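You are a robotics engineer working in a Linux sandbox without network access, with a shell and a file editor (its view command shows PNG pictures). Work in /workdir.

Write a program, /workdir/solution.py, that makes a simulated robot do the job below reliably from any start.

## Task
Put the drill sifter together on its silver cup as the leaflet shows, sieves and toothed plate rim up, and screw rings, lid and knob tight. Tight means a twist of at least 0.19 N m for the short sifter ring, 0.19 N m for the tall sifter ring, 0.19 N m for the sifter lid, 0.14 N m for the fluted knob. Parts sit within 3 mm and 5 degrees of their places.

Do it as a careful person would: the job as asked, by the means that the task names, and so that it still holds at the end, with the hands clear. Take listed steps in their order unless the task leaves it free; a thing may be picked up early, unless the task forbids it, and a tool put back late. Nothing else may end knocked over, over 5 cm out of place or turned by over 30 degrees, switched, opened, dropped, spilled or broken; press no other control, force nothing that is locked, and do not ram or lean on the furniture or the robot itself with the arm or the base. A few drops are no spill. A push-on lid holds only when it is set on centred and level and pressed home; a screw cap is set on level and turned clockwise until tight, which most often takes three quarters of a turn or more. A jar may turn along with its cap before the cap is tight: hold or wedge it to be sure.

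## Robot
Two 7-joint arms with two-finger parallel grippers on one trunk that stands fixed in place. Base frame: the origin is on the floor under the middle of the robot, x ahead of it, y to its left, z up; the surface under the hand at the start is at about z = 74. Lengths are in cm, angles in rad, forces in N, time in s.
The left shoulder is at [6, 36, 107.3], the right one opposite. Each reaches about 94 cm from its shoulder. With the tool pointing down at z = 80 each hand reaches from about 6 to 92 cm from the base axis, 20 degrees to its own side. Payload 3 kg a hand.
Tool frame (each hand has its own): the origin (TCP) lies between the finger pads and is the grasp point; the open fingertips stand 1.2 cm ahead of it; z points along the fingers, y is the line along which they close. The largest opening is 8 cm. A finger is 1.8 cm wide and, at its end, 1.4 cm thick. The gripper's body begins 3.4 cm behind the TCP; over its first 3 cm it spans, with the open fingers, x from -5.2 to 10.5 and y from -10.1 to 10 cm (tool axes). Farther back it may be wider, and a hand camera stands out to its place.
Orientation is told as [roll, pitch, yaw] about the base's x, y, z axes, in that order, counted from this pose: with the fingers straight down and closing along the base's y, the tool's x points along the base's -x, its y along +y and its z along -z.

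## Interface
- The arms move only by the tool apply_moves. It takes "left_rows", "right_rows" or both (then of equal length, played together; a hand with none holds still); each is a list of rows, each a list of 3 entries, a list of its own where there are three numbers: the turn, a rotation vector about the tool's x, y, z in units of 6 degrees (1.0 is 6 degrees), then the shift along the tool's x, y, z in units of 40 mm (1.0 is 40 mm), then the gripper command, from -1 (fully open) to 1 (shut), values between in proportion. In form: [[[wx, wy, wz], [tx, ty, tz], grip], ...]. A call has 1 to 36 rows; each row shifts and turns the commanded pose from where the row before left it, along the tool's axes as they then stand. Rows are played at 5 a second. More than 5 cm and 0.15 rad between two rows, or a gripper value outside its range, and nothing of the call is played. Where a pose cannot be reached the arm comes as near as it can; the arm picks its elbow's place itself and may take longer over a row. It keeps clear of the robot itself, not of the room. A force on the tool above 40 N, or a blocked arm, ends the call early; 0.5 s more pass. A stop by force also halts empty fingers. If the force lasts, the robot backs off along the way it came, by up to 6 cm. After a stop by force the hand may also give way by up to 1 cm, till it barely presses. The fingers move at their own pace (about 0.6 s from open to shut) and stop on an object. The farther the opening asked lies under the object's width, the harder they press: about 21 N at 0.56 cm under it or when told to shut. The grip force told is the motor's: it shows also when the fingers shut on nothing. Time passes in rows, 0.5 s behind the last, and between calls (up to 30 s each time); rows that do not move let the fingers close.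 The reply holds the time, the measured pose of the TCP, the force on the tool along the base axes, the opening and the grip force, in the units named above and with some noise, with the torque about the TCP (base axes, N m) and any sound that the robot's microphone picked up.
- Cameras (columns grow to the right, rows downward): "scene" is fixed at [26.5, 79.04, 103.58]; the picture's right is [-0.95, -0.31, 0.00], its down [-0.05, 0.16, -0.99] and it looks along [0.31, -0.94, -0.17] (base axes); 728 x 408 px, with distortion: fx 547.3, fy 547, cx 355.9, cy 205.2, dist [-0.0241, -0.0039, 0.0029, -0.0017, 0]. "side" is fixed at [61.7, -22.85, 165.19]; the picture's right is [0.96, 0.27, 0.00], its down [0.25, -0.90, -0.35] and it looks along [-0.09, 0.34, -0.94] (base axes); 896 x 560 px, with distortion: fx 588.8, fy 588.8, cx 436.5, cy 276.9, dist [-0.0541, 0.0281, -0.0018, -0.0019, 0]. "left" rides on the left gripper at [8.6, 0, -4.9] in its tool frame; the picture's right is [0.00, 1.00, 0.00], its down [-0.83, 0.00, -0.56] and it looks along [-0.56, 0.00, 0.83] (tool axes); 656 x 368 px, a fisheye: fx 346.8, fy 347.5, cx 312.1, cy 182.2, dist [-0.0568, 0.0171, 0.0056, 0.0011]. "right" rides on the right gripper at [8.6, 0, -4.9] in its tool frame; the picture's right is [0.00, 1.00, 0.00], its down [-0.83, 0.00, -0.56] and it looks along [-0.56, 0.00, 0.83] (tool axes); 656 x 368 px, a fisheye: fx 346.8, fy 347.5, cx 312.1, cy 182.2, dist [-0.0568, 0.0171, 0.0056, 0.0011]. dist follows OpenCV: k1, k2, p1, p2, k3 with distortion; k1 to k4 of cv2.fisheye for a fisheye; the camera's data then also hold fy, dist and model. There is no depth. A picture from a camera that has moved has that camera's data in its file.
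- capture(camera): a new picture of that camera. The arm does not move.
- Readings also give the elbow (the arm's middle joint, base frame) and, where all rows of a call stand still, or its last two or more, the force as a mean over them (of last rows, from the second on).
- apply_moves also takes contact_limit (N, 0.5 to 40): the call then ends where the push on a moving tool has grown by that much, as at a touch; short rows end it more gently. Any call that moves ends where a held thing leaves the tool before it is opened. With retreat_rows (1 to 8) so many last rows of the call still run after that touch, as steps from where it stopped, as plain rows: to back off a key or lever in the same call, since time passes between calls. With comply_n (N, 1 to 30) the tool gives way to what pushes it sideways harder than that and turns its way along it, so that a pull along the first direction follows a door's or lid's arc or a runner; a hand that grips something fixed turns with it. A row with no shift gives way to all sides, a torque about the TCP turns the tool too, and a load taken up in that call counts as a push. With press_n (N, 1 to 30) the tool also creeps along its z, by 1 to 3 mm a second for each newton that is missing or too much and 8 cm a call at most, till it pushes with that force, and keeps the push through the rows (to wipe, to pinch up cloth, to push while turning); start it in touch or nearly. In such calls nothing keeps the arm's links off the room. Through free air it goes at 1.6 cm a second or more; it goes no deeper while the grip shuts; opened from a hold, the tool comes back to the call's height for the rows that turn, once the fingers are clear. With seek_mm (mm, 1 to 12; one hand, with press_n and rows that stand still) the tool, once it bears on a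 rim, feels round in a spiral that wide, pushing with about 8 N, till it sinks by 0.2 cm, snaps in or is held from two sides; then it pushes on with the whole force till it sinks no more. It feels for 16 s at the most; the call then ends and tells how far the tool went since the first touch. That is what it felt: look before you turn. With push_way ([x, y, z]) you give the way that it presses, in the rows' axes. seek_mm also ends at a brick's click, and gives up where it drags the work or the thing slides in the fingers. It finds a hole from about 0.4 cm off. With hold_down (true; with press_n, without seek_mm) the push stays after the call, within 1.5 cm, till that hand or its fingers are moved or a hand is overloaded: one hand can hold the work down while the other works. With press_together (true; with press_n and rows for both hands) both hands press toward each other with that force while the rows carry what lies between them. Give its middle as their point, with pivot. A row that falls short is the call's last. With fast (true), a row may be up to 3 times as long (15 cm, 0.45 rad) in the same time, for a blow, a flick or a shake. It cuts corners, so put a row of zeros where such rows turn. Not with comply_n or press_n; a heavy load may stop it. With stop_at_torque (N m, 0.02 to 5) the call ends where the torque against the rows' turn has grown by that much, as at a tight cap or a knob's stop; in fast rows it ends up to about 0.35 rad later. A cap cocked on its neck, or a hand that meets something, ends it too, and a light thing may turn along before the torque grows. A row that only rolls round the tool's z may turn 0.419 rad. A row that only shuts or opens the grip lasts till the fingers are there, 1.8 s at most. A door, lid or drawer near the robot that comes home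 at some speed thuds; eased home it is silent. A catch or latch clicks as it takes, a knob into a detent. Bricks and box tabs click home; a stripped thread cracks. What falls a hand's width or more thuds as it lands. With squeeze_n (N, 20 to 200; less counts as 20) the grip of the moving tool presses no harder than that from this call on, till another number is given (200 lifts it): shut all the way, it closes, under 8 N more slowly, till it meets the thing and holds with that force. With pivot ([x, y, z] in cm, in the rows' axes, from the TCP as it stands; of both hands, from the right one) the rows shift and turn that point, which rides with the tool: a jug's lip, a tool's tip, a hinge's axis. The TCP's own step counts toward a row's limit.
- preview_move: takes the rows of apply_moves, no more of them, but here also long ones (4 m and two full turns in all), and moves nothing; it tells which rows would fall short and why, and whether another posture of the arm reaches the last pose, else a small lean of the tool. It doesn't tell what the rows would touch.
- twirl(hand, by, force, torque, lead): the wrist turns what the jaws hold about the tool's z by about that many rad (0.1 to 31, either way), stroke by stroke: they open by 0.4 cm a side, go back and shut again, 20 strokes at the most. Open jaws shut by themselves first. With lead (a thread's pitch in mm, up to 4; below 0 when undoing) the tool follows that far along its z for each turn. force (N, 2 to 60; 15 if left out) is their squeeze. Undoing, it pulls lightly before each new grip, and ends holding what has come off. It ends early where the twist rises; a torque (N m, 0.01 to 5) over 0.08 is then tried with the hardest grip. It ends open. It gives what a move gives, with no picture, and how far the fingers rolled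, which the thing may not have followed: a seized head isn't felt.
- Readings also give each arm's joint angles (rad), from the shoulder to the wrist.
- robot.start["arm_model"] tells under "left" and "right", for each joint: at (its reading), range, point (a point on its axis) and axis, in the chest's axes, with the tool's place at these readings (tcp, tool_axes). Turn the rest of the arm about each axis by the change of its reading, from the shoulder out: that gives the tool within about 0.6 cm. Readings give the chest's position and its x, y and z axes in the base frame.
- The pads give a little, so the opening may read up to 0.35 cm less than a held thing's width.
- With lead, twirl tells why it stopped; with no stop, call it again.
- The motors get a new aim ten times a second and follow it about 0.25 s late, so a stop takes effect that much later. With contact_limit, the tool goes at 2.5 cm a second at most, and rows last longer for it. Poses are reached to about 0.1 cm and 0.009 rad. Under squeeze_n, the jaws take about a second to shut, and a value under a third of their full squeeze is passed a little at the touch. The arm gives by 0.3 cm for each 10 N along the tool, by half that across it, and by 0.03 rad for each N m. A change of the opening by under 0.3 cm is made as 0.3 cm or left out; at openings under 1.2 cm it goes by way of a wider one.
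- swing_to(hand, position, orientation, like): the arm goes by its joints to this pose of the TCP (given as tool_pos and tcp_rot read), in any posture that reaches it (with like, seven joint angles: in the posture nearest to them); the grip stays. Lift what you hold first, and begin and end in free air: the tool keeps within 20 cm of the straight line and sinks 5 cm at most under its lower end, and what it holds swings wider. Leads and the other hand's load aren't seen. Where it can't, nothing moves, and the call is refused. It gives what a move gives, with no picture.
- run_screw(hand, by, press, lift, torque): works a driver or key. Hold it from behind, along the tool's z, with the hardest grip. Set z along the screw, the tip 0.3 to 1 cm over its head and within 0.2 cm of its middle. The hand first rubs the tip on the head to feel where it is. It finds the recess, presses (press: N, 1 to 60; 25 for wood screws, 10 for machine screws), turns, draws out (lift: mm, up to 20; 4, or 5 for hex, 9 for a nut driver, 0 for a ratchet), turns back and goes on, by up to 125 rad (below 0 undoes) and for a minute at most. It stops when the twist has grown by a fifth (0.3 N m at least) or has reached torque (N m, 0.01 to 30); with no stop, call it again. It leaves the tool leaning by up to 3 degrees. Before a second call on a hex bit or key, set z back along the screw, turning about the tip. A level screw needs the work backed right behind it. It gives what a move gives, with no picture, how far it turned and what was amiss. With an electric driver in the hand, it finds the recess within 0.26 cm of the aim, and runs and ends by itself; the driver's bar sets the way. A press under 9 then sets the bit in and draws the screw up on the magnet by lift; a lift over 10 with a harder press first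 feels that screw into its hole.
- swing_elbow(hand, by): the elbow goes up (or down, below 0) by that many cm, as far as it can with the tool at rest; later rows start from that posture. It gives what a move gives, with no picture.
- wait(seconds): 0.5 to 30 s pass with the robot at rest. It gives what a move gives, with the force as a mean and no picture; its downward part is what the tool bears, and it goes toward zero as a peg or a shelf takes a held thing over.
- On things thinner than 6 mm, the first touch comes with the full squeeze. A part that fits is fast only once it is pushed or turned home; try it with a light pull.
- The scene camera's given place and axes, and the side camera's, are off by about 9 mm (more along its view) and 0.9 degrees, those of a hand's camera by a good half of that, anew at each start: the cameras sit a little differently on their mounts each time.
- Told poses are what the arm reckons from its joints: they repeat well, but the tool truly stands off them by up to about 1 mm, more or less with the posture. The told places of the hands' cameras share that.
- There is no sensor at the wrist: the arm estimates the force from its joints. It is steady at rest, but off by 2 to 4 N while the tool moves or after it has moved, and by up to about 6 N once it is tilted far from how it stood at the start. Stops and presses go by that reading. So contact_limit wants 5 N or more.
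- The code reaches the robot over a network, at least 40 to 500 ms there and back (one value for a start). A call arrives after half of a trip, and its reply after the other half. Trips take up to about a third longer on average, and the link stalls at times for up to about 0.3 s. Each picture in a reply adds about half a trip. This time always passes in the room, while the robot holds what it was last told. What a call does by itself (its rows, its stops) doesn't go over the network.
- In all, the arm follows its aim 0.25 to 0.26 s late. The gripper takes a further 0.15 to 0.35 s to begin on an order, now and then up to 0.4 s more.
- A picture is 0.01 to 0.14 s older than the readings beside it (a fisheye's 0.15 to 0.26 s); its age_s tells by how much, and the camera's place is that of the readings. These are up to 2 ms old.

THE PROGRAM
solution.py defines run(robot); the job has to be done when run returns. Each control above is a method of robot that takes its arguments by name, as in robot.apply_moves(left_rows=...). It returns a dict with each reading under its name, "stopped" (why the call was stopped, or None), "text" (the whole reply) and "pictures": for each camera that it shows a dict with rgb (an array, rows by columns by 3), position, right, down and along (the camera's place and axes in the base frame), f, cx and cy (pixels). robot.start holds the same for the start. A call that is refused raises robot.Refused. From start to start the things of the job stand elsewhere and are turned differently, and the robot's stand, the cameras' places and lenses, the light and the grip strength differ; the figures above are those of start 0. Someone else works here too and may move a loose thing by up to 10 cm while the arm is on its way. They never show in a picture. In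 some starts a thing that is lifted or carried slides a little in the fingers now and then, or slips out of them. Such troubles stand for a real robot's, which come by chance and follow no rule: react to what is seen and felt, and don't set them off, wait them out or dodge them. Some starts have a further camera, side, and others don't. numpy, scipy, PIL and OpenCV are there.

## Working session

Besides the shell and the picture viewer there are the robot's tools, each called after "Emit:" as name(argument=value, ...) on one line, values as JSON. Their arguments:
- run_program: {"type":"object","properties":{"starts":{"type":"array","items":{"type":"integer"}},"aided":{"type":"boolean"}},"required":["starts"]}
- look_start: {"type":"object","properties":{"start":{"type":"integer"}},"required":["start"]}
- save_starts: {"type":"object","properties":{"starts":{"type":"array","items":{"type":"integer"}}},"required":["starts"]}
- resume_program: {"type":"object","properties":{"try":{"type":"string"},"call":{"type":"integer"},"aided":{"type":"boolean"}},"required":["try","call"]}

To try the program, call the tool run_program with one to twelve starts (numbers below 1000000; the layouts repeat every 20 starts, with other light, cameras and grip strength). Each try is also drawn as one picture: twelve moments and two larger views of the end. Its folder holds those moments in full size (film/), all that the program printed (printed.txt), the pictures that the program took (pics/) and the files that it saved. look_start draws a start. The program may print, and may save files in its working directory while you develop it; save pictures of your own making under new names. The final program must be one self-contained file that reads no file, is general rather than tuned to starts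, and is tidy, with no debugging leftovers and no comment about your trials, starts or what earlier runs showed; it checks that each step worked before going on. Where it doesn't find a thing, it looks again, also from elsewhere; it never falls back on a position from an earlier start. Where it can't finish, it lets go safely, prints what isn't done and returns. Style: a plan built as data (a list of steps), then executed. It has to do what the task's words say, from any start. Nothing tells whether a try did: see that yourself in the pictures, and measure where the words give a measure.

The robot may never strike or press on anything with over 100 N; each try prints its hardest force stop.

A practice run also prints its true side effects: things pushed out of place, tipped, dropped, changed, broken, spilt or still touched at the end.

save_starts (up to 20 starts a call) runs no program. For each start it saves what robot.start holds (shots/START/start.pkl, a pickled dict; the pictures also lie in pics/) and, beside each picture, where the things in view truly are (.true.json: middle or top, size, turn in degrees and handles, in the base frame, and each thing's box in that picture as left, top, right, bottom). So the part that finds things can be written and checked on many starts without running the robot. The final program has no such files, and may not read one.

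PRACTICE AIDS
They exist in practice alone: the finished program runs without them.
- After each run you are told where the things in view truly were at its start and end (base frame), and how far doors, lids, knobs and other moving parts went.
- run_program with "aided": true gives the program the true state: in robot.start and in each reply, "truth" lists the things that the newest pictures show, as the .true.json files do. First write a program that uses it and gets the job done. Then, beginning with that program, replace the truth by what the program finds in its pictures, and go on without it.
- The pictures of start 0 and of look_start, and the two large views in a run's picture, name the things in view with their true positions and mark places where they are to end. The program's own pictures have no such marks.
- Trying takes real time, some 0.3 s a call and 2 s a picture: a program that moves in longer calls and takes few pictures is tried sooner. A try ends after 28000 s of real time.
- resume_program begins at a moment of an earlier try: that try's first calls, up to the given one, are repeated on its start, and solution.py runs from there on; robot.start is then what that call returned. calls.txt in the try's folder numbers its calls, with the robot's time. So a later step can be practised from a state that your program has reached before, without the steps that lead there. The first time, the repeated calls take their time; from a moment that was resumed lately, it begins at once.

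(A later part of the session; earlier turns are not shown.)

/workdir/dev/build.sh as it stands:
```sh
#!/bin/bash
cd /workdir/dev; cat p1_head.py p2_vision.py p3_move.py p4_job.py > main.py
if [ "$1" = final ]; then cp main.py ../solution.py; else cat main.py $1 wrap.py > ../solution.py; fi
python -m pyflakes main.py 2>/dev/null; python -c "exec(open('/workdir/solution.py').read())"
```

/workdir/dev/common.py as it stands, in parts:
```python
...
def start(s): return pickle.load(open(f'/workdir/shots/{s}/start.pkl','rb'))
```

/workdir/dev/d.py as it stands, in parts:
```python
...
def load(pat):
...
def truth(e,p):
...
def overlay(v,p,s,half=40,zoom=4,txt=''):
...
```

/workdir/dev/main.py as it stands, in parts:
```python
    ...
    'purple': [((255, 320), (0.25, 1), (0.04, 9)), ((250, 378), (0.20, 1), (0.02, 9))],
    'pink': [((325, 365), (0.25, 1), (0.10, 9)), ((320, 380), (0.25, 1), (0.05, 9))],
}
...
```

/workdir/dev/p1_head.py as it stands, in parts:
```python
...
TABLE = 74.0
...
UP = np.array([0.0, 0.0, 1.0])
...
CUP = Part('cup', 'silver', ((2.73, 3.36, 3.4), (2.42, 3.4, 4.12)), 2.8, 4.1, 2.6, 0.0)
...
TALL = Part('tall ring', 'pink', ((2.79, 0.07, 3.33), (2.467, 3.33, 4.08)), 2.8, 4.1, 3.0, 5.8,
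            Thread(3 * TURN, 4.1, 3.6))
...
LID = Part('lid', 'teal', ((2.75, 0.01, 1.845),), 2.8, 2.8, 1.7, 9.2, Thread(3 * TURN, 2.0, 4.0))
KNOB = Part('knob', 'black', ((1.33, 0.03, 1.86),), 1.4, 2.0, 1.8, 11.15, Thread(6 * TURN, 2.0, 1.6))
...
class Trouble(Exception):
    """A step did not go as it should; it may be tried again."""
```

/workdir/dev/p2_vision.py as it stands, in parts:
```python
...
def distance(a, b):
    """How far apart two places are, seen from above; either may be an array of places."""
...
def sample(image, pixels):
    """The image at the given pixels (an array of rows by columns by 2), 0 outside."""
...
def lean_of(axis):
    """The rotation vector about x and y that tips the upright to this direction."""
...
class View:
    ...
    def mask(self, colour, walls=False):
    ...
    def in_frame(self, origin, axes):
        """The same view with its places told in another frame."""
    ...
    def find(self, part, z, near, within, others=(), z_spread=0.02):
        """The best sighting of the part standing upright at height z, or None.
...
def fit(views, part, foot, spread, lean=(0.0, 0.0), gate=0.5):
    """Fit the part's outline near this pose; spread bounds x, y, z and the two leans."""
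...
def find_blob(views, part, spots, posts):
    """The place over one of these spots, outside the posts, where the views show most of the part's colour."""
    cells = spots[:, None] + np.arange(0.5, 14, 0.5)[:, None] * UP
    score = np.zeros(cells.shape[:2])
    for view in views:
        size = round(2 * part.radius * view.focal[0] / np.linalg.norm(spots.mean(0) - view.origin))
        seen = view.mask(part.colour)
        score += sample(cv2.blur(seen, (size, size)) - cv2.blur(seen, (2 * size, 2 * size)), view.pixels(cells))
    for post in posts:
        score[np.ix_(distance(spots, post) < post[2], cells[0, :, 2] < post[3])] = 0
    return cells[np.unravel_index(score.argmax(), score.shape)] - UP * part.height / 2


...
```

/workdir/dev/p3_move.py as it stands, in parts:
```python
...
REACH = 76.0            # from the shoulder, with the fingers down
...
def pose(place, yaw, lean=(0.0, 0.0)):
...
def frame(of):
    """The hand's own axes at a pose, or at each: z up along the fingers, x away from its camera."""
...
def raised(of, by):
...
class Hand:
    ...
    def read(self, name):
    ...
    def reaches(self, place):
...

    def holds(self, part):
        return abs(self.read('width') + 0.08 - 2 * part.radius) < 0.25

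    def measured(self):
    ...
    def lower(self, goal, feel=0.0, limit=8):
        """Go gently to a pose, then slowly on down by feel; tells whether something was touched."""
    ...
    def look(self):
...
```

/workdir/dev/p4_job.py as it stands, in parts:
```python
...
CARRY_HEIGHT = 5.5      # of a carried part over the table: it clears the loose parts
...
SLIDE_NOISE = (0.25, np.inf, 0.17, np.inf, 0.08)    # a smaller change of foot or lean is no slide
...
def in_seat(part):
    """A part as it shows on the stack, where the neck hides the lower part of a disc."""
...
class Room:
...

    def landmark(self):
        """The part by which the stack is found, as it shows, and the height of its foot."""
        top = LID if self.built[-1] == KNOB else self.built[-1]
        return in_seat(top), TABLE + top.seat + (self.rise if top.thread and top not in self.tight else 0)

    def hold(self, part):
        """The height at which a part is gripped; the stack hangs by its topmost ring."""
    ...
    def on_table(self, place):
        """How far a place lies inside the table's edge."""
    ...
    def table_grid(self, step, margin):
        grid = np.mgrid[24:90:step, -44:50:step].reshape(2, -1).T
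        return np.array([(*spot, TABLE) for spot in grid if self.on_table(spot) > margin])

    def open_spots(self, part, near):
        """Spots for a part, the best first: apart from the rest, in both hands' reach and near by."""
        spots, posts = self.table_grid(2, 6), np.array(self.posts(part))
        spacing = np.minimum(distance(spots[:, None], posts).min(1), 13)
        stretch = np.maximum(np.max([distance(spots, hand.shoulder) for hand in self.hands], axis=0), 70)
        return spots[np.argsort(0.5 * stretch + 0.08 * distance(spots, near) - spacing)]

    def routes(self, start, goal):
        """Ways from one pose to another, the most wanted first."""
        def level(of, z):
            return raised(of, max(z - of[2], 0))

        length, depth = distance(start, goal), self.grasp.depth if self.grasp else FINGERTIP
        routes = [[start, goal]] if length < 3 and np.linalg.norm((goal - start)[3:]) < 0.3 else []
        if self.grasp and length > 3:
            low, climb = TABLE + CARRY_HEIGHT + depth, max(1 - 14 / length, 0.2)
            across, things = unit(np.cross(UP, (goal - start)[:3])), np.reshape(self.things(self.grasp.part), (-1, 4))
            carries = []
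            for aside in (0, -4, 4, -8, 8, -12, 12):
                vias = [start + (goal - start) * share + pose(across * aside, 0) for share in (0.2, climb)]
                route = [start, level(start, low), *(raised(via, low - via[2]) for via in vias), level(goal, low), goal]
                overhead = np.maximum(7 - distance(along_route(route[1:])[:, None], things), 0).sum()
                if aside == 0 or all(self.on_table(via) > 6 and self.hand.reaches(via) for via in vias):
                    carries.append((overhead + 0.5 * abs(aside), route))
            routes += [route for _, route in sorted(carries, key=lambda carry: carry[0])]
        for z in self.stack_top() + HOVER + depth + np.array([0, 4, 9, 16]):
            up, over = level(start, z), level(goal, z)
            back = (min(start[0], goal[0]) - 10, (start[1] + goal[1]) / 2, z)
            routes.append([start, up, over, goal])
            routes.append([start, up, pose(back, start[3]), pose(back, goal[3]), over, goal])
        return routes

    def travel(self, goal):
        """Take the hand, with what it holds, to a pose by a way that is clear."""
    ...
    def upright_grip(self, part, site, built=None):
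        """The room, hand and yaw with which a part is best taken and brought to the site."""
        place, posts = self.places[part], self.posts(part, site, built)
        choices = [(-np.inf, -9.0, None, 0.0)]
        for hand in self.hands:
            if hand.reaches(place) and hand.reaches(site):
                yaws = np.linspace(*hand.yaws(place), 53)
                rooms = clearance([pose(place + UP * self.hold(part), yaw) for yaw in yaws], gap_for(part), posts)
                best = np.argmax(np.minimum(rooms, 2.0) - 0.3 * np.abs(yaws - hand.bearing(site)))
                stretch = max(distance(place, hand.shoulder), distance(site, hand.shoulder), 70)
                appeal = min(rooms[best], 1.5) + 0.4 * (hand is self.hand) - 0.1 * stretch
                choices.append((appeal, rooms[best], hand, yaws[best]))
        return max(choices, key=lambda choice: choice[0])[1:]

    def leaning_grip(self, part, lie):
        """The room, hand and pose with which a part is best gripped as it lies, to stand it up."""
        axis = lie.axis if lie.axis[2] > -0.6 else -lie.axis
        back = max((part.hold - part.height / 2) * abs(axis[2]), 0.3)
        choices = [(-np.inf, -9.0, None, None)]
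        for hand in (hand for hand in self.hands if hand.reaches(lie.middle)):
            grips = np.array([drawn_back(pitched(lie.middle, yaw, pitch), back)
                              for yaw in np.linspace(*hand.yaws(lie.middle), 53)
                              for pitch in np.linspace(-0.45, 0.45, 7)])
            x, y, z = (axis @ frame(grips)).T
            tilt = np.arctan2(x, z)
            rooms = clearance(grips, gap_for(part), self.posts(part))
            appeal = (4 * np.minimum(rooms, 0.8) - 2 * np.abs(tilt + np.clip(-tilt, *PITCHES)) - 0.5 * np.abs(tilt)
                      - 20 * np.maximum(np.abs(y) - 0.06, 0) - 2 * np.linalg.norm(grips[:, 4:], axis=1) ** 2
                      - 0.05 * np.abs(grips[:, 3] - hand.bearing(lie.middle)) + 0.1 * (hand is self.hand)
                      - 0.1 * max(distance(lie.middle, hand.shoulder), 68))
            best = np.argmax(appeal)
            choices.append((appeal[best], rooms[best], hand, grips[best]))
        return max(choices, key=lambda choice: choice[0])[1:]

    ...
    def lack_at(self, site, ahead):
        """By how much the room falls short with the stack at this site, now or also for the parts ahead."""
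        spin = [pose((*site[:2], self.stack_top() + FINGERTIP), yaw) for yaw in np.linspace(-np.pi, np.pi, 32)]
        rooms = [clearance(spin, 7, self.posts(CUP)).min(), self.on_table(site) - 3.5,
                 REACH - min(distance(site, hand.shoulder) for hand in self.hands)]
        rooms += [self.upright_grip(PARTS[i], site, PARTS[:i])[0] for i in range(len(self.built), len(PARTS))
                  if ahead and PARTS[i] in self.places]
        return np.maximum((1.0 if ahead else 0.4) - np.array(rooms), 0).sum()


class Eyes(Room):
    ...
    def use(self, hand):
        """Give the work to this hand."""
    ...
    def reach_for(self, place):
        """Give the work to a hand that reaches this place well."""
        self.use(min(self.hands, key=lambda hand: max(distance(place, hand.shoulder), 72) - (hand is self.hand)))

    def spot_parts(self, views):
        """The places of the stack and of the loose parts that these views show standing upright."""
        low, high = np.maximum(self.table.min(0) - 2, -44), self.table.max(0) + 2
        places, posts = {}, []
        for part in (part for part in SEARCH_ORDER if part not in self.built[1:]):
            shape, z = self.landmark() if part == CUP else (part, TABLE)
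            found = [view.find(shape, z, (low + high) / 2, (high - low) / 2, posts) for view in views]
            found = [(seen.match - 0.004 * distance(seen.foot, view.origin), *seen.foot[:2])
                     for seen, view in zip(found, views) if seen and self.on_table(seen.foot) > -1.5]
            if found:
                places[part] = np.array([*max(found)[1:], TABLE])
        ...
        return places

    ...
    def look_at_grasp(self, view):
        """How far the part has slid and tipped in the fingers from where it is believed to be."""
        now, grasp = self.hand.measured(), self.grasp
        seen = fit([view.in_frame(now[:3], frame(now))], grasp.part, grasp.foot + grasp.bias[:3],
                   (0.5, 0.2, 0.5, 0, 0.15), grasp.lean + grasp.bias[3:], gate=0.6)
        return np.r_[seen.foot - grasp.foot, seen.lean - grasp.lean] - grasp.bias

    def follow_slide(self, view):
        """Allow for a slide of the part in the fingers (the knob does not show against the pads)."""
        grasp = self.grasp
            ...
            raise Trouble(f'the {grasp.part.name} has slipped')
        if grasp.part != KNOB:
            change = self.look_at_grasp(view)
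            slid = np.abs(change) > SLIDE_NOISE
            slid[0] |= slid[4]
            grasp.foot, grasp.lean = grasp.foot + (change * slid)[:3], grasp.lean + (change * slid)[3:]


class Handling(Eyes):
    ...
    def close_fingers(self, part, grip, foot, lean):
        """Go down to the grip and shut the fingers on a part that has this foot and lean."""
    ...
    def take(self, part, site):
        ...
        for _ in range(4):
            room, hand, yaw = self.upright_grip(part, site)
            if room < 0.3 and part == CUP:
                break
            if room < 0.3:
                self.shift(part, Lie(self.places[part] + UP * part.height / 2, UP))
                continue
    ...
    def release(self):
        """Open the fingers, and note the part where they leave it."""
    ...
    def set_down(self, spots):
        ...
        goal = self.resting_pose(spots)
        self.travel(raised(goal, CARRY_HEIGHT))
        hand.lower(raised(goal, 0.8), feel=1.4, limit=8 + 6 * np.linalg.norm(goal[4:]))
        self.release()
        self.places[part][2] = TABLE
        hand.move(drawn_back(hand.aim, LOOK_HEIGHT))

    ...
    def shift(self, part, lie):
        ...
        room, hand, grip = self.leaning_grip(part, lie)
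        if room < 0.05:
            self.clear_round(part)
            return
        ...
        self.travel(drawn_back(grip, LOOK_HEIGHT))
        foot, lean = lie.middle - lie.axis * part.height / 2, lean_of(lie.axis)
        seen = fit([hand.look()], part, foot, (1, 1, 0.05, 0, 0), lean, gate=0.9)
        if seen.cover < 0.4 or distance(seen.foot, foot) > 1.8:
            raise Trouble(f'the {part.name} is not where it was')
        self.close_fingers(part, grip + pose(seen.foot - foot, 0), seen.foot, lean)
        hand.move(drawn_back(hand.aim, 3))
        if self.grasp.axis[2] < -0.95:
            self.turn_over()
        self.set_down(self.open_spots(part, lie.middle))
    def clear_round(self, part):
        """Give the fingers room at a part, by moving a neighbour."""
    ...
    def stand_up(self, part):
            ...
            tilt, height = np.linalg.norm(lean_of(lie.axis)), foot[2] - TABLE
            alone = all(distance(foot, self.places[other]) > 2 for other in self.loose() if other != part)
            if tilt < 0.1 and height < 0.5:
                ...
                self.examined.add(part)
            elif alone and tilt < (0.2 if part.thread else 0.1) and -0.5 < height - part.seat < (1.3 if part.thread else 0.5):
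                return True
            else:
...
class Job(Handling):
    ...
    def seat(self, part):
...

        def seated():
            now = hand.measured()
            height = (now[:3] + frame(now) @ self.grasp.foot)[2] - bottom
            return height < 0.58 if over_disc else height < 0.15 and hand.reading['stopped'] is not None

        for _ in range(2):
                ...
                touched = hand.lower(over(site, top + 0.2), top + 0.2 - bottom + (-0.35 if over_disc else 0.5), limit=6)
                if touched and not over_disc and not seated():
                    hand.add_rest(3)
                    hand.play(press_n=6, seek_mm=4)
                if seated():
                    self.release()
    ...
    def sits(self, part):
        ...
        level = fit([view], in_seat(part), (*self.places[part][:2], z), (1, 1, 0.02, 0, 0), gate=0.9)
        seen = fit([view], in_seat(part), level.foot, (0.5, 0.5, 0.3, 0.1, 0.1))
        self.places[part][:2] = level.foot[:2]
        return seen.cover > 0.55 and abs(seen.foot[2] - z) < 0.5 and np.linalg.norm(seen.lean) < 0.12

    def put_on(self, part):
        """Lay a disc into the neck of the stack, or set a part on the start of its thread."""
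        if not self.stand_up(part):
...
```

View /workdir/view/a.png

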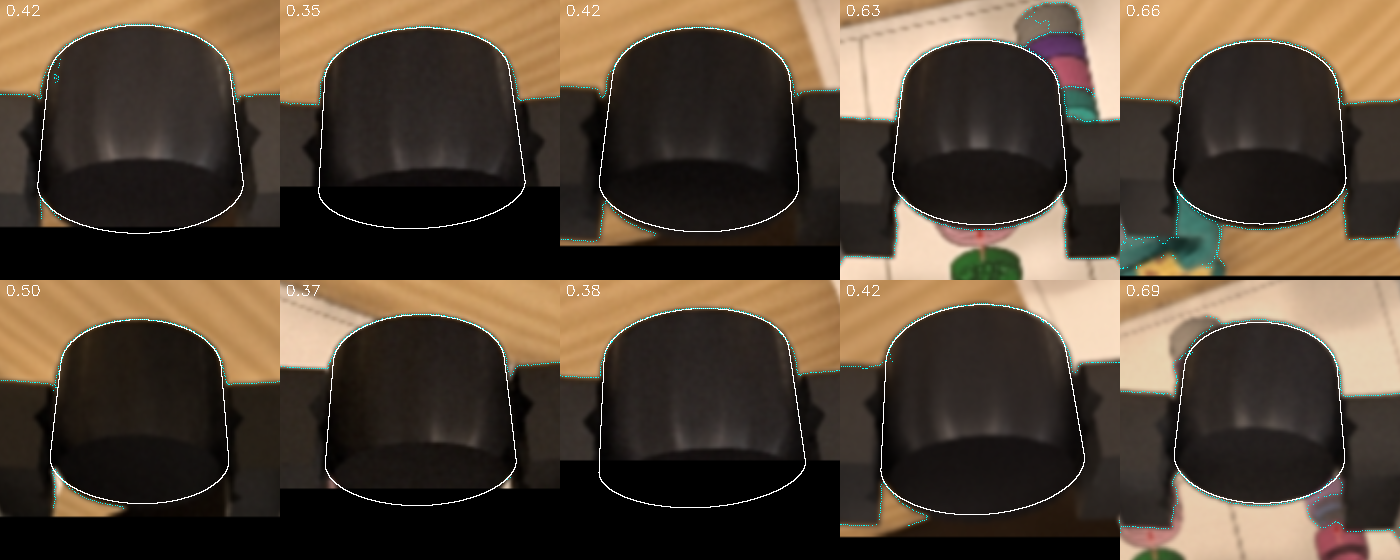

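```bash
cd /workdir/dev && cat > ed.py <<'E'
def sub(f,a,b):
    s=open(f).read(); assert s.count(a)==1,(f,a,s.count(a)); open(f,'w').write(s.replace(a,b))
h,v,m,j='p1_head.py','p2_vision.py','p3_move.py','p4_job.py'
E
python - <<'E'
from ed import *
sub(v,'''    cells = spots[:, None] + np.arange(0.5, 14, 0.5)[:, None] * UP
    score = np.zeros(cells.shape[:2])
    for view in views:
        size = round(2 * part.radius * view.focal[0] / np.linalg.norm(spots.mean(0) - view.origin))
        seen = view.mask(part.colour)
        score += sample(cv2.blur(seen, (size, size)) - cv2.blur(seen, (2 * size, 2 * size)), view.pixels(cells))
''','''    cells = spots[:, None] + np.arange(0.5, 14, 0.5)[:, None] * UP
    score = np.zeros(cells.shape[:2])
    for view in views:
        seen, pixels = view.mask(part.colour), view.pixels(cells)
        widths = 2 * part.radius * view.focal[0] / np.linalg.norm(cells - view.origin, axis=-1)
        sizes = np.round(1.25 ** np.round(np.log(widths) / np.log(1.25))).astype(int)
        for size in np.unique(sizes):
            contrast = cv2.blur(seen, (size, size)) - cv2.blur(seen, (2 * size, 2 * size))
            score += sample(contrast, pixels) * (sizes == size)
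''')
sub(m,'''    def holds(self, part):''','''    def strain(self, place):
        """How far a place lies outside the range in which the arm works at ease."""
        return np.maximum(np.abs(distance(place, self.shoulder) - 58) - 13, 0)

    def holds(self, part):''')
sub(j,'''        return np.array([(*spot, TABLE) for spot in grid if self.on_table(spot) > margin])
''','''        grid = grid[distance(grid[:, None], self.furniture).min(1) > 2]
        return np.array([(*spot, TABLE) for spot in grid if self.on_table(spot) > margin])
''')
sub(j,'''        stretch = np.maximum(np.max([distance(spots, hand.shoulder) for hand in self.hands], axis=0), 70)
        return spots[np.argsort(0.5 * stretch + 0.08 * distance(spots, near) - spacing)]
''','''        strain = sum(hand.strain(spots) for hand in self.hands)
        return spots[np.argsort(0.5 * strain + 0.08 * distance(spots, near) - spacing)]
''')
sub(j,'''            low, climb = TABLE + CARRY_HEIGHT + depth, max(1 - 14 / length, 0.2)
''','''            low, climb = max(TABLE + CARRY_HEIGHT + depth, min(start[2], goal[2])), max(1 - 14 / length, 0.2)
''')
sub(j,'''                stretch = max(distance(place, hand.shoulder), distance(site, hand.shoulder), 70)
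                appeal = min(rooms[best], 1.5) + 0.4 * (hand is self.hand) - 0.1 * stretch
''','''                strain = max(hand.strain(place), hand.strain(site))
                appeal = min(rooms[best], 1.5) + 0.4 * (hand is self.hand) - 0.1 * strain
''')
sub(j,"                      - 0.1 * max(distance(lie.middle, hand.shoulder), 68))","                      - 0.1 * hand.strain(lie.middle))")
sub(j,"                 REACH - min(distance(site, hand.shoulder) for hand in self.hands)]","                 1 - 0.12 * min(hand.strain(site) for hand in self.hands)]")
sub(j,"        self.use(min(self.hands, key=lambda hand: max(distance(place, hand.shoulder), 72) - (hand is self.hand)))",
      "        self.use(min(self.hands, key=lambda hand: (not hand.reaches(place), hand.strain(place) - (hand is self.hand))))")
sub(j,'''        now, grasp = self.hand.measured(), self.grasp
        seen = fit([view.in_frame(now[:3], frame(now))], grasp.part, grasp.foot + grasp.bias[:3],
                   (0.5, 0.2, 0.5, 0, 0.15), grasp.lean + grasp.bias[3:], gate=0.6)
''','''        now, grasp = self.hand.measured(), self.grasp
        free = (0, 0.2, 0.5, 0, 0) if grasp.part == KNOB else (0.5, 0.2, 0.5, 0, 0.15)  # the pads hide its sides
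        seen = fit([view.in_frame(now[:3], frame(now))], grasp.part, grasp.foot + grasp.bias[:3], free,
                   grasp.lean + grasp.bias[3:], gate=0.6)
''')
sub(j,'''        """Allow for a slide of the part in the fingers (the knob does not show against the pads)."""''','''        """Allow for a slide of the part in the fingers."""''')
sub(j,'''        if grasp.part != KNOB:
            change = self.look_at_grasp(view)
            slid = np.abs(change) > SLIDE_NOISE
            slid[0] |= slid[4]
            grasp.foot, grasp.lean = grasp.foot + (change * slid)[:3], grasp.lean + (change * slid)[3:]
''','''        change = self.look_at_grasp(view)
        slid = np.abs(change) > SLIDE_NOISE
        slid[0] |= slid[4]
        grasp.foot, grasp.lean = grasp.foot + (change * slid)[:3], grasp.lean + (change * slid)[3:]
''')
sub(j,'''    def landmark(self):
        """The part by which the stack is found, as it shows, and the height of its foot."""
        top = LID''','''    def landmark(self, part=CUP):
        """The shape by which a part is found, and the height of its foot; the stack is found by its top."""
        if part != CUP:
            return part, TABLE
        top = LID''')
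s=open(j).read(); s=s.replace("self.landmark() if part == CUP else (part, TABLE)","self.landmark(part)"); open(j,'w').write(s)
sub(j,'''            if room < 0.3 and part == CUP:
                break
            if room < 0.3:
''','''            if room < 0.3:
''')
sub(j,'''        if room < 0.05:
            self.clear_round(part)''','''        if room < 0.05 or self.hold(part) != part.hold:
            self.clear_round(part)''')
sub(j,'''        foot, lean = lie.middle - lie.axis * part.height / 2, lean_of(lie.axis)
        seen = fit([hand.look()], part, foot, (1, 1, 0.05, 0, 0), lean, gate=0.9)
        if seen.cover < 0.4 or distance(seen.foot, foot) > 1.8:
            raise Trouble(f'the {part.name} is not where it was')
        self.close_fingers(part, grip + pose(seen.foot - foot, 0), seen.foot, lean)
''','''        foot, lean = lie.middle - lie.axis * part.height / 2, lean_of(lie.axis)
        shape, z = self.landmark(part)
        seen = fit([hand.look()], shape, foot + UP * (z - TABLE), (1, 1, 0.05, 0, 0), lean, gate=0.9)
        if seen.cover < 0.4 or distance(seen.foot, foot) > 1.8:
            raise Trouble(f'the {part.name} is not where it was')
        offset = (seen.foot - foot) * (1, 1, 0)
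        self.close_fingers(part, grip + pose(offset, 0), foot + offset, lean)
''')
sub(j,'''        self.travel(raised(goal, CARRY_HEIGHT))
        hand.lower(raised(goal, 0.8), feel=1.4, limit=8 + 6 * np.linalg.norm(goal[4:]))
        self.release()
        self.places[part][2] = TABLE
''','''        self.travel(raised(goal, max(CARRY_HEIGHT, hand.aim[2] - goal[2])))
        before = np.inf
        while goal[2] + 1.2 < hand.aim[2] < before - 0.4:       # an early touch has to come twice
            before = hand.aim[2]
            hand.lower(raised(goal, 0.8), feel=1.4, limit=8 + 6 * np.linalg.norm(goal[4:]))
        self.release()
        if part != CUP and hand.aim[2] > goal[2] + 3:           # the stack has hung on its thread
            self.places[CUP][:2] = self.places[part][:2]
        else:
            self.places[part][2] = TABLE
''')
sub(j,'''        def seated():
            now = hand.measured()
            height = (now[:3] + frame(now) @ self.grasp.foot)[2] - bottom
            return height < 0.58 if over_disc else height < 0.15 and hand.reading['stopped'] is not None
''','''        def height():
            now = hand.measured()
            return (now[:3] + frame(now) @ self.grasp.foot)[2] - bottom
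''')
sub(j,"if touched and not over_disc and not seated():","if touched and not over_disc and height() > 0.15:")
sub(j,"                if seated():","                if (touched or over_disc) and height() < (0.58 if part.thread else 0.15):")
sub(j,'''        seen = fit([view], in_seat(part), level.foot, (0.5, 0.5, 0.3, 0.1, 0.1))
        self.places[part][:2] = level.foot[:2]
''','''        self.places[part][:2] = level.foot[:2]
        if part == KNOB:        # its shadow blurs its lean
            return level.cover > 0.6 and distance(level.foot, self.site) < 0.6
        seen = fit([view], in_seat(part), level.foot, (0.5, 0.5, 0.3, 0.1, 0.1))
''')
sub(j,'''            elif alone and tilt < (0.2 if part.thread else 0.1) and -0.5 < height - part.seat < (1.3 if part.thread else 0.5):
''','''            elif alone and tilt < (0.2 if part.thread else 0.1) and -0.5 < height - part.seat < play:
''')
sub(j,'''            alone = all(''','''            play = 1.3 if part.thread else 0.5
            alone = all(''')
E
./build.sh; cat > u22.py <<'E'
from d import *
ims=[]
for name,L in load('030_start15'):
    for e in L:
        if e['kind']=='pic' and 159<e['n']<165 and 'take' in e['at']:
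            v=view(e); s=v.find(TALL,74,truth(e,TALL)[:2],(13,13)); print(e['n'],s,truth(e,TALL),e['tool'].round(1),e['mount'].round(3)); ims.append(np.clip(v.rgb*300,0,255).astype(np.uint8)); ims.append(overlay(v,TALL,s,half=90,zoom=2))
cv2.imwrite('/workdir/view/a.png',np.hstack([i[:360] for i in ims])[...,::-1])
E
python u22.py
```

```text
162 Sighting(foot=array([61.79389713, 24.94270726, 74.00162534]), lean=array([0., 0.]), cover=np.float64(0.6882045561692974), match=np.float64(1.6422930652520917)) [61.9 25.  74. ] [61.9 25.3 82.1  1.6 -0.   0. ] [ 0.049  0.248 -1.134  0.008  0.004 -0.009]
```

View /workdir/view/a.png

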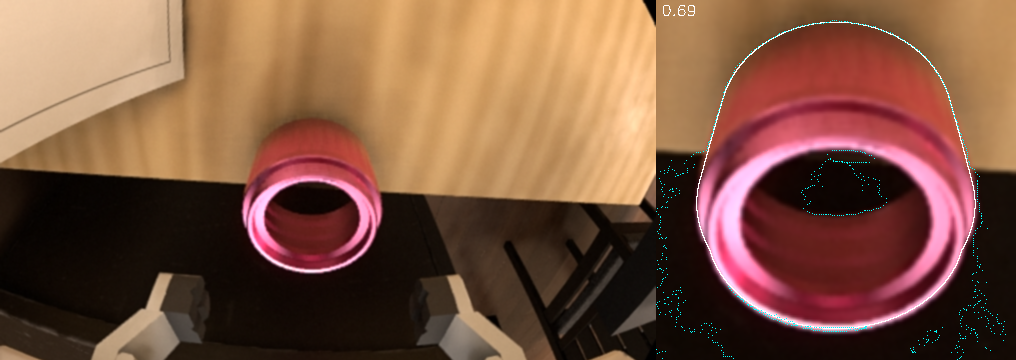

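```bash
cd /workdir/dev && python - <<'E'
from ed import *
sub(v,"((320, 380), (0.25, 1), (0.05, 9))","((320, 380), (0.25, 1), (0.14, 9))")
E
./build.sh; python u22.py; python u18.py | head -7
```

```text
162 Sighting(foot=array([61.79096382, 24.94450728, 74.03402895]), lean=array([0., 0.]), cover=np.float64(1.0), match=np.float64(1.9540885090827942)) [61.9 25.  74. ] [61.9 25.3 82.1  1.6 -0.   0. ] [ 0.049  0.248 -1.134  0.008  0.004 -0.009]
fine sieve 24 cover min [0.96 0.96 0.97] upright 24
short ring 24 cover min [0.88 0.88 0.93] upright 24
coarse sieve 18 cover min [0.97 0.98 0.99] upright 18
tall ring 18 cover min [0.96 0.98 0.99] upright 18
toothed plate 11 cover min [1. 1. 1.] upright 11
lid 15 cover min [0.94 0.94 0.94] upright 15
knob 15 cover min [0.87 0.91 0.91] upright 15
```

Emit:
run_program(starts=[6,8,10,36,15,41,43,44,47,49,53,54], aided=true)

```text
start 6: the program ran to its end; ended at 695 s after 329 calls; force stops 0; side effects: none; picture: runs/031_start6/film.png
truly, at the start (base frame, cm): sifter cup middle [54.6, 13.2, 76.0], turned -53.0 degrees; fine sieve middle [49.7, -13.7, 74.6], turned -48.0 degrees; coarse sieve middle [46.5, 12.0, 74.6], turned -99.0 degrees; toothed plate middle [62.5, 5.5, 74.6], turned -6.0 degrees; short sifter ring middle [61.7, -4.4, 75.5], turned 133.0 degrees; tall sifter ring middle [49.2, 3.1, 76.0], turned 176.0 degrees; sifter lid middle [46.3, -26.1, 75.4], turned 84.0 degrees; fluted knob middle [57.8, -12.8, 75.0], turned 92.0 degrees; leaflet middle [80.2, -6.6, 87.3], turned -88.0 degrees
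truly, at the end (base frame, cm): sifter cup middle [58.1, 13.6, 76.0], turned -7.0 degrees; fine sieve middle [58.1, 13.6, 78.2], turned 0.0 degrees; coarse sieve middle [58.1, 13.6, 80.6], turned 31.0 degrees; toothed plate middle [58.1, 13.6, 84.0], turned -111.0 degrees; short sifter ring middle [58.1, 13.6, 79.0], turned -139.0 degrees; tall sifter ring middle [58.1, 13.6, 81.9], turned -72.0 degrees; sifter lid middle [58.1, 13.6, 84.6], turned -10.0 degrees; fluted knob middle [58.1, 13.6, 86.1], turned 72.0 degrees; teal t-shirt middle [57.6, -66.0, 76.4], its own corners (two of the hem, then the upper outer ends) [[56.9, -63.0, 74.1], [55.7, -65.2, 74.1], [59.9, -70.9, 74.1], [49.6, -64.4, 74.7]], the middle of its top edge [63.7, -65.9, 75.0], 23% lying open
END shor+6 tall+5 lid+7 knob+0 ['cup', 'fine ', 'short', 'coars', 'tall ', 'tooth', 'lid', 'knob'] troubles 0

start 8: the program ran to its end; ended at 679 s after 368 calls; force stops 0; side effects: none; picture: runs/031_start8/film.png
truly, at the start (base frame, cm): sifter cup middle [54.9, 8.2, 76.0], turned 20.0 degrees; fine sieve middle [39.1, 14.0, 74.6], turned 57.0 degrees; coarse sieve middle [37.0, 32.5, 74.6], turned -27.0 degrees; toothed plate middle [49.6, 18.3, 74.6], turned 54.0 degrees; short sifter ring middle [39.9, 4.7, 75.5], turned -113.0 degrees; tall sifter ring middle [49.7, 33.7, 76.0], turned 105.0 degrees; sifter lid middle [48.0, -7.5, 75.4], turned -95.0 degrees; fluted knob middle [40.0, -14.1, 75.0], turned -144.0 degrees; leaflet middle [72.1, 13.2, 87.3], turned -90.0 degrees
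truly, at the end (base frame, cm): sifter cup middle [53.1, 8.4, 76.0], turned -78.0 degrees; fine sieve middle [53.1, 8.4, 78.2], turned -50.0 degrees; coarse sieve middle [53.1, 8.3, 80.6], turned -54.0 degrees; toothed plate middle [53.1, 8.4, 84.0], turned 71.0 degrees; short sifter ring middle [53.1, 8.4, 79.0], turned 155.0 degrees; tall sifter ring middle [53.1, 8.4, 81.9], turned 90.0 degrees; sifter lid middle [53.1, 8.4, 84.6], turned -102.0 degrees; fluted knob middle [53.1, 8.4, 86.1], turned -148.0 degrees; teal t-shirt middle [47.6, -51.0, 76.4], its own corners (two of the hem, then the upper outer ends) [[46.9, -48.0, 74.1], [45.7, -50.2, 74.1], [50.0, -55.9, 74.1], [39.6, -49.3, 74.7]], the middle of its top edge [53.7, -50.9, 75.0], 23% lying open
END shor+2 tall+9 lid+9 knob+0 ['cup', 'fine ', 'short', 'coars', 'tall ', 'tooth', 'lid', 'knob'] troubles 1

start 10: the program ran to its end; ended at 638 s after 359 calls; force stops 0; side effects: none; picture: runs/031_start10/film.png
truly, at the start (base frame, cm): sifter cup middle [59.5, 15.2, 76.0], turned -25.0 degrees; fine sieve middle [51.0, 8.4, 74.6], turned -96.0 degrees; coarse sieve middle [68.3, 27.8, 74.6], turned 33.0 degrees; toothed plate middle [50.5, 28.9, 74.6], turned -165.0 degrees; short sifter ring middle [63.8, -6.9, 75.5], turned -32.0 degrees; tall sifter ring middle [66.3, 5.5, 76.0], turned -139.0 degrees; sifter lid middle [58.6, -19.9, 75.4], turned -144.0 degrees; fluted knob middle [53.7, -6.4, 75.0], turned 140.0 degrees
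truly, at the end (base frame, cm): sifter cup middle [61.9, 15.5, 76.0], turned 65.0 degrees; fine sieve middle [61.9, 15.6, 78.2], turned -7.0 degrees; coarse sieve middle [61.9, 15.5, 80.6], turned -111.0 degrees; toothed plate middle [61.9, 15.5, 84.0], turned 95.0 degrees; short sifter ring middle [61.9, 15.5, 79.0], turned 60.0 degrees; tall sifter ring middle [61.9, 15.5, 81.9], turned 31.0 degrees; sifter lid middle [61.9, 15.5, 84.6], turned 121.0 degrees; fluted knob middle [61.9, 15.5, 86.1], turned 114.0 degrees; teal t-shirt middle [62.6, -56.0, 76.4], its own corners (two of the hem, then the upper outer ends) [[61.9, -53.0, 74.1], [60.7, -55.2, 74.1], [64.9, -60.9, 74.1], [54.6, -54.4, 74.7]], the middle of its top edge [68.7, -55.9, 75.0], 23% lying open
END shor+1 tall+7 lid+7 knob+0 ['cup', 'fine ', 'short', 'coars', 'tall ', 'tooth', 'lid', 'knob'] troubles 0

start 36: the program ran to its end; ended at 676 s after 405 calls; force stops 0; side effects: none; picture: runs/031_start36/film.png
truly, at the start (base frame, cm): sifter cup middle [59.8, -15.5, 76.0], turned -47.0 degrees; fine sieve middle [73.5, -24.0, 74.6], turned 117.0 degrees; coarse sieve middle [42.1, 16.5, 74.6], turned 18.0 degrees; toothed plate middle [61.7, 12.5, 74.6], turned 139.0 degrees; short sifter ring middle [47.3, -6.8, 75.5], turned -148.0 degrees; tall sifter ring middle [52.0, 15.8, 76.0], turned 84.0 degrees; sifter lid middle [55.4, 2.8, 75.4], turned -29.0 degrees; fluted knob middle [67.6, 5.1, 75.0], turned -179.0 degrees; leaflet middle [82.2, 2.6, 87.3], turned -90.0 degrees; teal t-shirt middle [57.6, -61.0, 76.4], its own corners (two of the hem, then the upper outer ends) [[56.9, -58.0, 74.1], [55.7, -60.2, 74.1], [59.9, -65.9, 74.1], [49.6, -59.4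, 74.7]], the middle of its top edge [63.7, -60.9, 75.0], 23% lying open
truly, at the end (base frame, cm): sifter cup middle [60.8, -11.5, 76.0], turned 155.0 degrees; fine sieve middle [60.8, -11.6, 78.2], turned -7.0 degrees; coarse sieve middle [60.8, -11.5, 80.6], turned -90.0 degrees; toothed plate middle [60.8, -11.6, 84.0], turned 103.0 degrees; short sifter ring middle [60.8, -11.5, 79.0], turned 60.0 degrees; tall sifter ring middle [60.8, -11.5, 81.9], turned -37.0 degrees; sifter lid middle [60.8, -11.5, 84.6], turned -53.0 degrees; fluted knob middle [60.8, -11.5, 86.1], turned 120.0 degrees; teal t-shirt middle [57.6, -61.0, 76.4], its own corners (two of the hem, then the upper outer ends) [[56.9, -58.0, 74.1], [55.7, -60.2, 74.1], [59.9, -65.9, 74.1], [49.6, -59.4, 74.7]], the middle of its top edge [63.7, -60.9, 75.0], 23% lying open
END shor+3 tall+1 lid+9 knob+1 ['cup', 'fine ', 'short', 'coars', 'tall ', 'tooth', 'lid', 'knob'] troubles 1

start 15: the program ran to its end; ended at 712 s after 323 calls; force stops 0; side effects: none; picture: runs/031_start15/film.png
truly, at the start (base frame, cm): sifter cup middle [63.8, -31.1, 76.0], turned 61.0 degrees; fine sieve middle [63.1, -13.7, 74.6], turned -2.0 degrees; coarse sieve middle [57.2, 7.2, 74.6], turned 107.0 degrees; toothed plate middle [48.2, 2.7, 74.6], turned 14.0 degrees; short sifter ring middle [56.8, 15.5, 75.5], turned 26.0 degrees; tall sifter ring middle [61.9, 25.0, 76.0], turned -25.0 degrees; sifter lid middle [55.5, -16.9, 75.4], turned 169.0 degrees; fluted knob middle [56.3, -5.7, 75.0], turned -143.0 degrees; leaflet middle [77.2, -0.6, 87.3], turned -90.0 degrees
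truly, at the end (base frame, cm): sifter cup middle [41.9, -27.9, 76.0], turned -156.0 degrees; fine sieve middle [41.9, -27.9, 78.2], turned 65.0 degrees; coarse sieve middle [41.9, -27.9, 80.6], turned -68.0 degrees; toothed plate middle [41.8, -27.9, 84.0], turned -67.0 degrees; short sifter ring middle [41.9, -27.9, 79.0], turned 62.0 degrees; tall sifter ring middle [41.9, -27.9, 81.9], turned 180.0 degrees; sifter lid middle [41.9, -27.9, 84.6], turned 97.0 degrees; fluted knob middle [41.9, -27.9, 86.1], turned -165.0 degrees; teal t-shirt middle [52.6, -66.0, 76.4], its own corners (two of the hem, then the upper outer ends) [[51.9, -63.0, 74.1], [50.7, -65.2, 74.1], [54.9, -70.9, 74.1], [44.6, -64.4, 74.7]], the middle of its top edge [58.7, -65.9, 75.0], 23% lying open
END shor+6 tall+7 lid+6 knob+11 ['cup', 'fine ', 'short', 'coars', 'tall ', 'tooth', 'lid', 'knob'] troubles 0

start 41: the program ran to its end; ended at 609 s after 342 calls; force stops 0; side effects: none; picture: runs/031_start41/film.png
truly, at the start (base frame, cm): sifter cup middle [53.7, 4.1, 76.0], turned -106.0 degrees; fine sieve middle [51.0, -24.5, 74.6], turned -57.0 degrees; coarse sieve middle [45.9, 10.3, 74.6], turned -174.0 degrees; toothed plate middle [35.6, 18.6, 74.6], turned 25.0 degrees; short sifter ring middle [50.8, -4.9, 75.5], turned -179.0 degrees; tall sifter ring middle [50.1, 20.4, 76.0], turned -79.0 degrees; sifter lid middle [32.8, -28.0, 75.4], turned 25.0 degrees; fluted knob middle [39.8, -1.7, 75.0], turned -82.0 degrees; leaflet middle [70.4, -1.8, 87.3], turned -92.0 degrees
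truly, at the end (base frame, cm): sifter cup middle [41.4, -16.9, 76.0], turned -49.0 degrees; fine sieve middle [41.4, -16.9, 78.2], turned 0.0 degrees; coarse sieve middle [41.4, -16.9, 80.6], turned -119.0 degrees; toothed plate middle [41.3, -16.9, 84.0], turned -88.0 degrees; short sifter ring middle [41.4, -16.9, 79.0], turned -170.0 degrees; tall sifter ring middle [41.4, -16.9, 81.9], turned 83.0 degrees; sifter lid middle [41.4, -16.9, 84.6], turned -75.0 degrees; fluted knob middle [41.4, -16.9, 86.1], turned -132.0 degrees; teal t-shirt middle [47.6, -61.0, 76.4], its own corners (two of the hem, then the upper outer ends) [[46.9, -58.0, 74.1], [45.7, -60.2, 74.1], [50.0, -65.9, 74.1], [39.6, -59.3, 74.7]], the middle of its top edge [53.7, -60.9, 75.0], 23% lying open
END shor+3 tall+6 lid+6 knob+0 ['cup', 'fine ', 'short', 'coars', 'tall ', 'tooth', 'lid', 'knob'] troubles 1

start 43: the program ran to its end; ended at 686 s after 343 calls; force stops 0; side effects: none; picture: runs/031_start43/film.png
truly, at the start (base frame, cm): sifter cup middle [68.5, 18.1, 76.0], turned -172.0 degrees; fine sieve middle [70.8, 9.6, 74.6], turned 32.0 degrees; coarse sieve middle [53.9, 6.9, 74.6], turned -67.0 degrees; toothed plate middle [54.4, 36.4, 74.6], turned 83.0 degrees; short sifter ring middle [65.4, -12.7, 75.5], turned -138.0 degrees; tall sifter ring middle [72.8, 36.8, 76.0], turned 118.0 degrees; sifter lid middle [51.2, 23.7, 75.4], turned -107.0 degrees; fluted knob middle [59.0, 25.1, 75.0], turned -23.0 degrees; teal t-shirt middle [62.6, -46.0, 76.4], its own corners (two of the hem, then the upper outer ends) [[61.9, -43.0, 74.1], [60.7, -45.2, 74.1], [64.9, -50.9, 74.1], [54.6, -44.4, 74.7]], the middle of its top edge [68.7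, -45.9, 75.0], 23% lying open
truly, at the end (base frame, cm): sifter cup middle [58.5, -7.4, 76.0], turned 159.0 degrees; fine sieve middle [58.5, -7.4, 78.2], turned -38.0 degrees; coarse sieve middle [58.5, -7.4, 80.6], turned -12.0 degrees; toothed plate middle [58.5, -7.3, 84.0], turned -130.0 degrees; short sifter ring middle [58.5, -7.4, 79.0], turned -150.0 degrees; tall sifter ring middle [58.5, -7.4, 81.9], turned -170.0 degrees; sifter lid middle [58.5, -7.4, 84.6], turned 48.0 degrees; fluted knob middle [58.5, -7.4, 86.1], turned -47.0 degrees; teal t-shirt middle [62.6, -46.0, 76.4], its own corners (two of the hem, then the upper outer ends) [[61.9, -43.0, 74.1], [60.7, -45.2, 74.1], [64.9, -50.9, 74.1], [54.6, -44.4, 74.7]], the middle of its top edge [68.7, -45.9, 75.0], 23% lying open
END shor+3 tall+5 lid+4 knob+0 ['cup', 'fine ', 'short', 'coars', 'tall ', 'tooth', 'lid', 'knob'] troubles 0

start 44: the program ran to its end; ended at 560 s after 314 calls; force stops 0; side effects: none; picture: runs/031_start44/film.png
truly, at the start (base frame, cm): sifter cup middle [53.1, -18.4, 76.0], turned -111.0 degrees; fine sieve middle [52.6, 13.6, 74.6], turned 153.0 degrees; coarse sieve middle [66.8, 16.8, 74.6], turned -126.0 degrees; toothed plate middle [67.2, 6.5, 74.6], turned -106.0 degrees; short sifter ring middle [52.4, -4.4, 75.5], turned 83.0 degrees; tall sifter ring middle [66.2, 25.4, 76.0], turned 60.0 degrees; sifter lid middle [62.1, -8.8, 75.4], turned 5.0 degrees; fluted knob middle [59.0, 8.2, 75.0], turned 75.0 degrees; leaflet middle [85.1, 6.2, 87.3], turned -91.0 degrees
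truly, at the end (base frame, cm): sifter cup middle [55.0, -17.1, 76.0], turned 42.0 degrees; fine sieve middle [55.0, -17.1, 78.2], turned -45.0 degrees; coarse sieve middle [55.0, -17.1, 80.6], turned 85.0 degrees; toothed plate middle [55.0, -17.1, 84.0], turned 145.0 degrees; short sifter ring middle [55.0, -17.1, 79.0], turned -135.0 degrees; tall sifter ring middle [55.0, -17.1, 81.9], turned -85.0 degrees; sifter lid middle [55.0, -17.1, 84.6], turned -21.0 degrees; fluted knob middle [55.0, -17.1, 86.1], turned 70.0 degrees; teal t-shirt middle [62.6, -61.0, 76.4], its own corners (two of the hem, then the upper outer ends) [[61.9, -58.0, 74.1], [60.7, -60.2, 74.1], [64.9, -65.9, 74.1], [54.6, -59.4, 74.7]], the middle of its top edge [68.7, -60.9, 75.0], 23% lying open
END shor+6 tall+5 lid+7 knob+1 ['cup', 'fine ', 'short', 'coars', 'tall ', 'tooth', 'lid', 'knob'] troubles 0

start 47: the program ran to its end; ended at 625 s after 312 calls; force stops 0; side effects: none; picture: runs/031_start47/film.png
truly, at the start (base frame, cm): sifter cup middle [43.2, 5.4, 76.0], turned -27.0 degrees; fine sieve middle [49.7, -15.0, 74.6], turned -122.0 degrees; coarse sieve middle [54.8, 22.4, 74.6], turned 100.0 degrees; toothed plate middle [55.4, 30.6, 74.6], turned -135.0 degrees; short sifter ring middle [44.0, 22.7, 75.5], turned 15.0 degrees; tall sifter ring middle [60.7, 14.3, 76.0], turned -10.0 degrees; sifter lid middle [46.9, -5.1, 75.4], turned 21.0 degrees; fluted knob middle [61.1, 5.3, 75.0], turned 69.0 degrees; leaflet middle [77.0, 5.0, 87.3], turned -93.0 degrees
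truly, at the end (base frame, cm): sifter cup middle [42.9, 6.7, 76.0], turned -114.0 degrees; fine sieve middle [42.9, 6.8, 78.2], turned 151.0 degrees; coarse sieve middle [42.9, 6.7, 80.6], turned 26.0 degrees; toothed plate middle [42.9, 6.7, 84.0], turned -153.0 degrees; short sifter ring middle [42.9, 6.7, 79.0], turned -64.0 degrees; tall sifter ring middle [42.9, 6.7, 81.9], turned -79.0 degrees; sifter lid middle [42.9, 6.7, 84.6], turned 2.0 degrees; fluted knob middle [42.9, 6.7, 86.1], turned 64.0 degrees; teal t-shirt middle [52.6, -51.0, 76.4], its own corners (two of the hem, then the upper outer ends) [[51.9, -48.0, 74.1], [50.7, -50.2, 74.1], [54.9, -55.9, 74.1], [44.6, -49.4, 74.7]], the middle of its top edge [58.7, -50.9, 75.0], 23% lying open
END shor+6 tall+6 lid+6 knob+7 ['cup', 'fine ', 'short', 'coars', 'tall ', 'tooth', 'lid', 'knob'] troubles 0

start 49: the program ran to its end; ended at 758 s after 357 calls; force stops 0; side effects: none; picture: runs/031_start49/film.png
truly, at the start (base frame, cm): sifter cup middle [53.7, -3.9, 76.0], turned -167.0 degrees; fine sieve middle [64.6, -6.4, 74.6], turned 42.0 degrees; coarse sieve middle [68.1, 32.3, 74.6], turned 176.0 degrees; toothed plate middle [58.9, 9.3, 74.6], turned -135.0 degrees; short sifter ring middle [66.1, -20.2, 75.5], turned 51.0 degrees; tall sifter ring middle [68.6, 18.1, 76.0], turned -70.0 degrees; sifter lid middle [54.9, 19.9, 75.4], turned -139.0 degrees; fluted knob middle [60.8, 29.0, 75.0], turned 179.0 degrees; leaflet middle [86.1, 14.7, 87.3], turned -91.0 degrees; teal t-shirt middle [62.6, -51.0, 76.4], its own corners (two of the hem, then the upper outer ends) [[61.9, -48.0, 74.1], [60.7, -50.2, 74.1], [64.9, -55.9, 74.1], [54.6, -49.4, 74.7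]], the middle of its top edge [68.7, -50.9, 75.0], 23% lying open
truly, at the end (base frame, cm): sifter cup middle [58.5, -6.1, 76.0], turned 1.0 degrees; fine sieve middle [58.6, -6.0, 78.2], turned 88.0 degrees; coarse sieve middle [58.6, -6.0, 80.6], turned 2.0 degrees; toothed plate middle [58.6, -6.0, 84.0], turned 128.0 degrees; short sifter ring middle [58.5, -6.1, 79.0], turned -135.0 degrees; tall sifter ring middle [58.5, -6.1, 81.9], turned 124.0 degrees; sifter lid middle [58.5, -6.1, 84.6], turned 130.0 degrees; fluted knob middle [58.5, -6.1, 86.1], turned 100.0 degrees; teal t-shirt middle [62.6, -51.0, 76.4], its own corners (two of the hem, then the upper outer ends) [[61.9, -48.0, 74.1], [60.7, -50.2, 74.1], [64.9, -55.9, 74.1], [54.6, -49.4, 74.7]], the middle of its top edge [68.7, -50.9, 75.0], 23% lying open
END shor+3 tall+5 lid+9 knob+0 ['cup', 'fine ', 'short', 'coars', 'tall ', 'tooth', 'lid', 'knob'] troubles 0

start 53: the program ran to its end; ended at 578 s after 338 calls; force stops 0; side effects: none; picture: runs/031_start53/film.png
truly, at the start (base frame, cm): sifter cup middle [51.2, -17.4, 76.0], turned -27.0 degrees; fine sieve middle [40.3, 4.9, 74.6], turned -178.0 degrees; coarse sieve middle [51.4, 20.1, 74.6], turned 91.0 degrees; toothed plate middle [40.4, 13.5, 74.6], turned 166.0 degrees; short sifter ring middle [61.9, 10.8, 75.5], turned -79.0 degrees; tall sifter ring middle [60.0, 20.6, 76.0], turned -167.0 degrees; sifter lid middle [50.8, 6.7, 75.4], turned 69.0 degrees; fluted knob middle [48.5, 13.5, 75.0], turned 3.0 degrees; leaflet middle [77.0, 0.4, 87.3], turned -91.0 degrees; teal t-shirt middle [52.6, -56.0, 76.4], its own corners (two of the hem, then the upper outer ends) [[51.9, -53.0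, 74.1], [50.7, -55.2, 74.1], [54.9, -60.9, 74.1], [44.6, -54.4, 74.7]], the middle of its top edge [58.7, -55.9, 75.0], 23% lying open
truly, at the end (base frame, cm): sifter cup middle [56.4, -17.6, 76.0], turned 11.0 degrees; fine sieve middle [56.4, -17.7, 78.2], turned -142.0 degrees; coarse sieve middle [56.4, -17.6, 80.6], turned -115.0 degrees; toothed plate middle [56.4, -17.6, 84.0], turned 62.0 degrees; short sifter ring middle [56.4, -17.6, 79.0], turned -23.0 degrees; tall sifter ring middle [56.4, -17.6, 81.9], turned -12.0 degrees; sifter lid middle [56.4, -17.6, 84.6], turned -68.0 degrees; fluted knob middle [56.4, -17.6, 86.1], turned -29.0 degrees; teal t-shirt middle [52.6, -56.0, 76.4], its own corners (two of the hem, then the upper outer ends) [[51.9, -53.0, 74.1], [50.7, -55.2, 74.1], [54.9, -60.9, 74.1], [44.6, -54.4, 74.7]], the middle of its top edge [58.7, -55.9, 75.0], 23% lying open
END shor+5 tall+7 lid+8 knob+0 ['cup', 'fine ', 'short', 'coars', 'tall ', 'tooth', 'lid', 'knob'] troubles 1

start 54: the program ran to its end; ended at 692 s after 365 calls; force stops 0; side effects: none; picture: runs/031_start54/film.png
truly, at the start (base frame, cm): sifter cup middle [55.4, 17.1, 76.0], turned -91.0 degrees; fine sieve middle [50.9, -3.9, 74.6], turned 76.0 degrees; coarse sieve middle [65.4, -6.4, 74.6], turned 169.0 degrees; toothed plate middle [53.8, 25.7, 74.6], turned 106.0 degrees; short sifter ring middle [61.8, 2.5, 75.5], turned -74.0 degrees; tall sifter ring middle [72.7, 22.8, 76.0], turned 27.0 degrees; sifter lid middle [59.4, -15.2, 75.4], turned 70.0 degrees; fluted knob middle [73.1, 8.2, 75.0], turned 71.0 degrees; teal t-shirt middle [62.6, -56.0, 76.4], its own corners (two of the hem, then the upper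 outer ends) [[61.9, -53.0, 74.1], [60.7, -55.2, 74.1], [64.9, -60.9, 74.1], [54.6, -54.4, 74.7]], the middle of its top edge [68.7, -55.9, 75.0], 23% lying open; leaflet middle [88.0, 6.6, 87.3], turned -90.0 degrees
truly, at the end (base frame, cm): sifter cup middle [54.3, 10.9, 76.0], turned 165.0 degrees; fine sieve middle [54.2, 11.0, 78.6], turned -131.0 degrees; coarse sieve middle [54.3, 10.8, 80.8], turned 149.0 degrees; toothed plate middle [54.3, 10.9, 84.0], turned 26.0 degrees; short sifter ring middle [54.2, 10.9, 79.0], turned 175.0 degrees; tall sifter ring middle [54.2, 10.9, 81.9], turned 36.0 degrees; sifter lid middle [54.2, 10.9, 84.6], turned -18.0 degrees; fluted knob middle [54.2, 10.9, 86.2], turned 45.0 degrees; teal t-shirt middle [62.6, -56.0, 76.4], its own corners (two of the hem, then the upper outer ends) [[61.9, -53.0, 74.1], [60.7, -55.2, 74.1], [64.9, -60.9, 74.1], [54.6, -54.4, 74.7]], the middle of its top edge [68.7, -55.9, 75.0], 23% lying open
END shor+17 tall+7 lid+6 knob-1 ['cup', 'fine ', 'short', 'coars', 'tall ', 'tooth', 'lid', 'knob'] troubles 1
```

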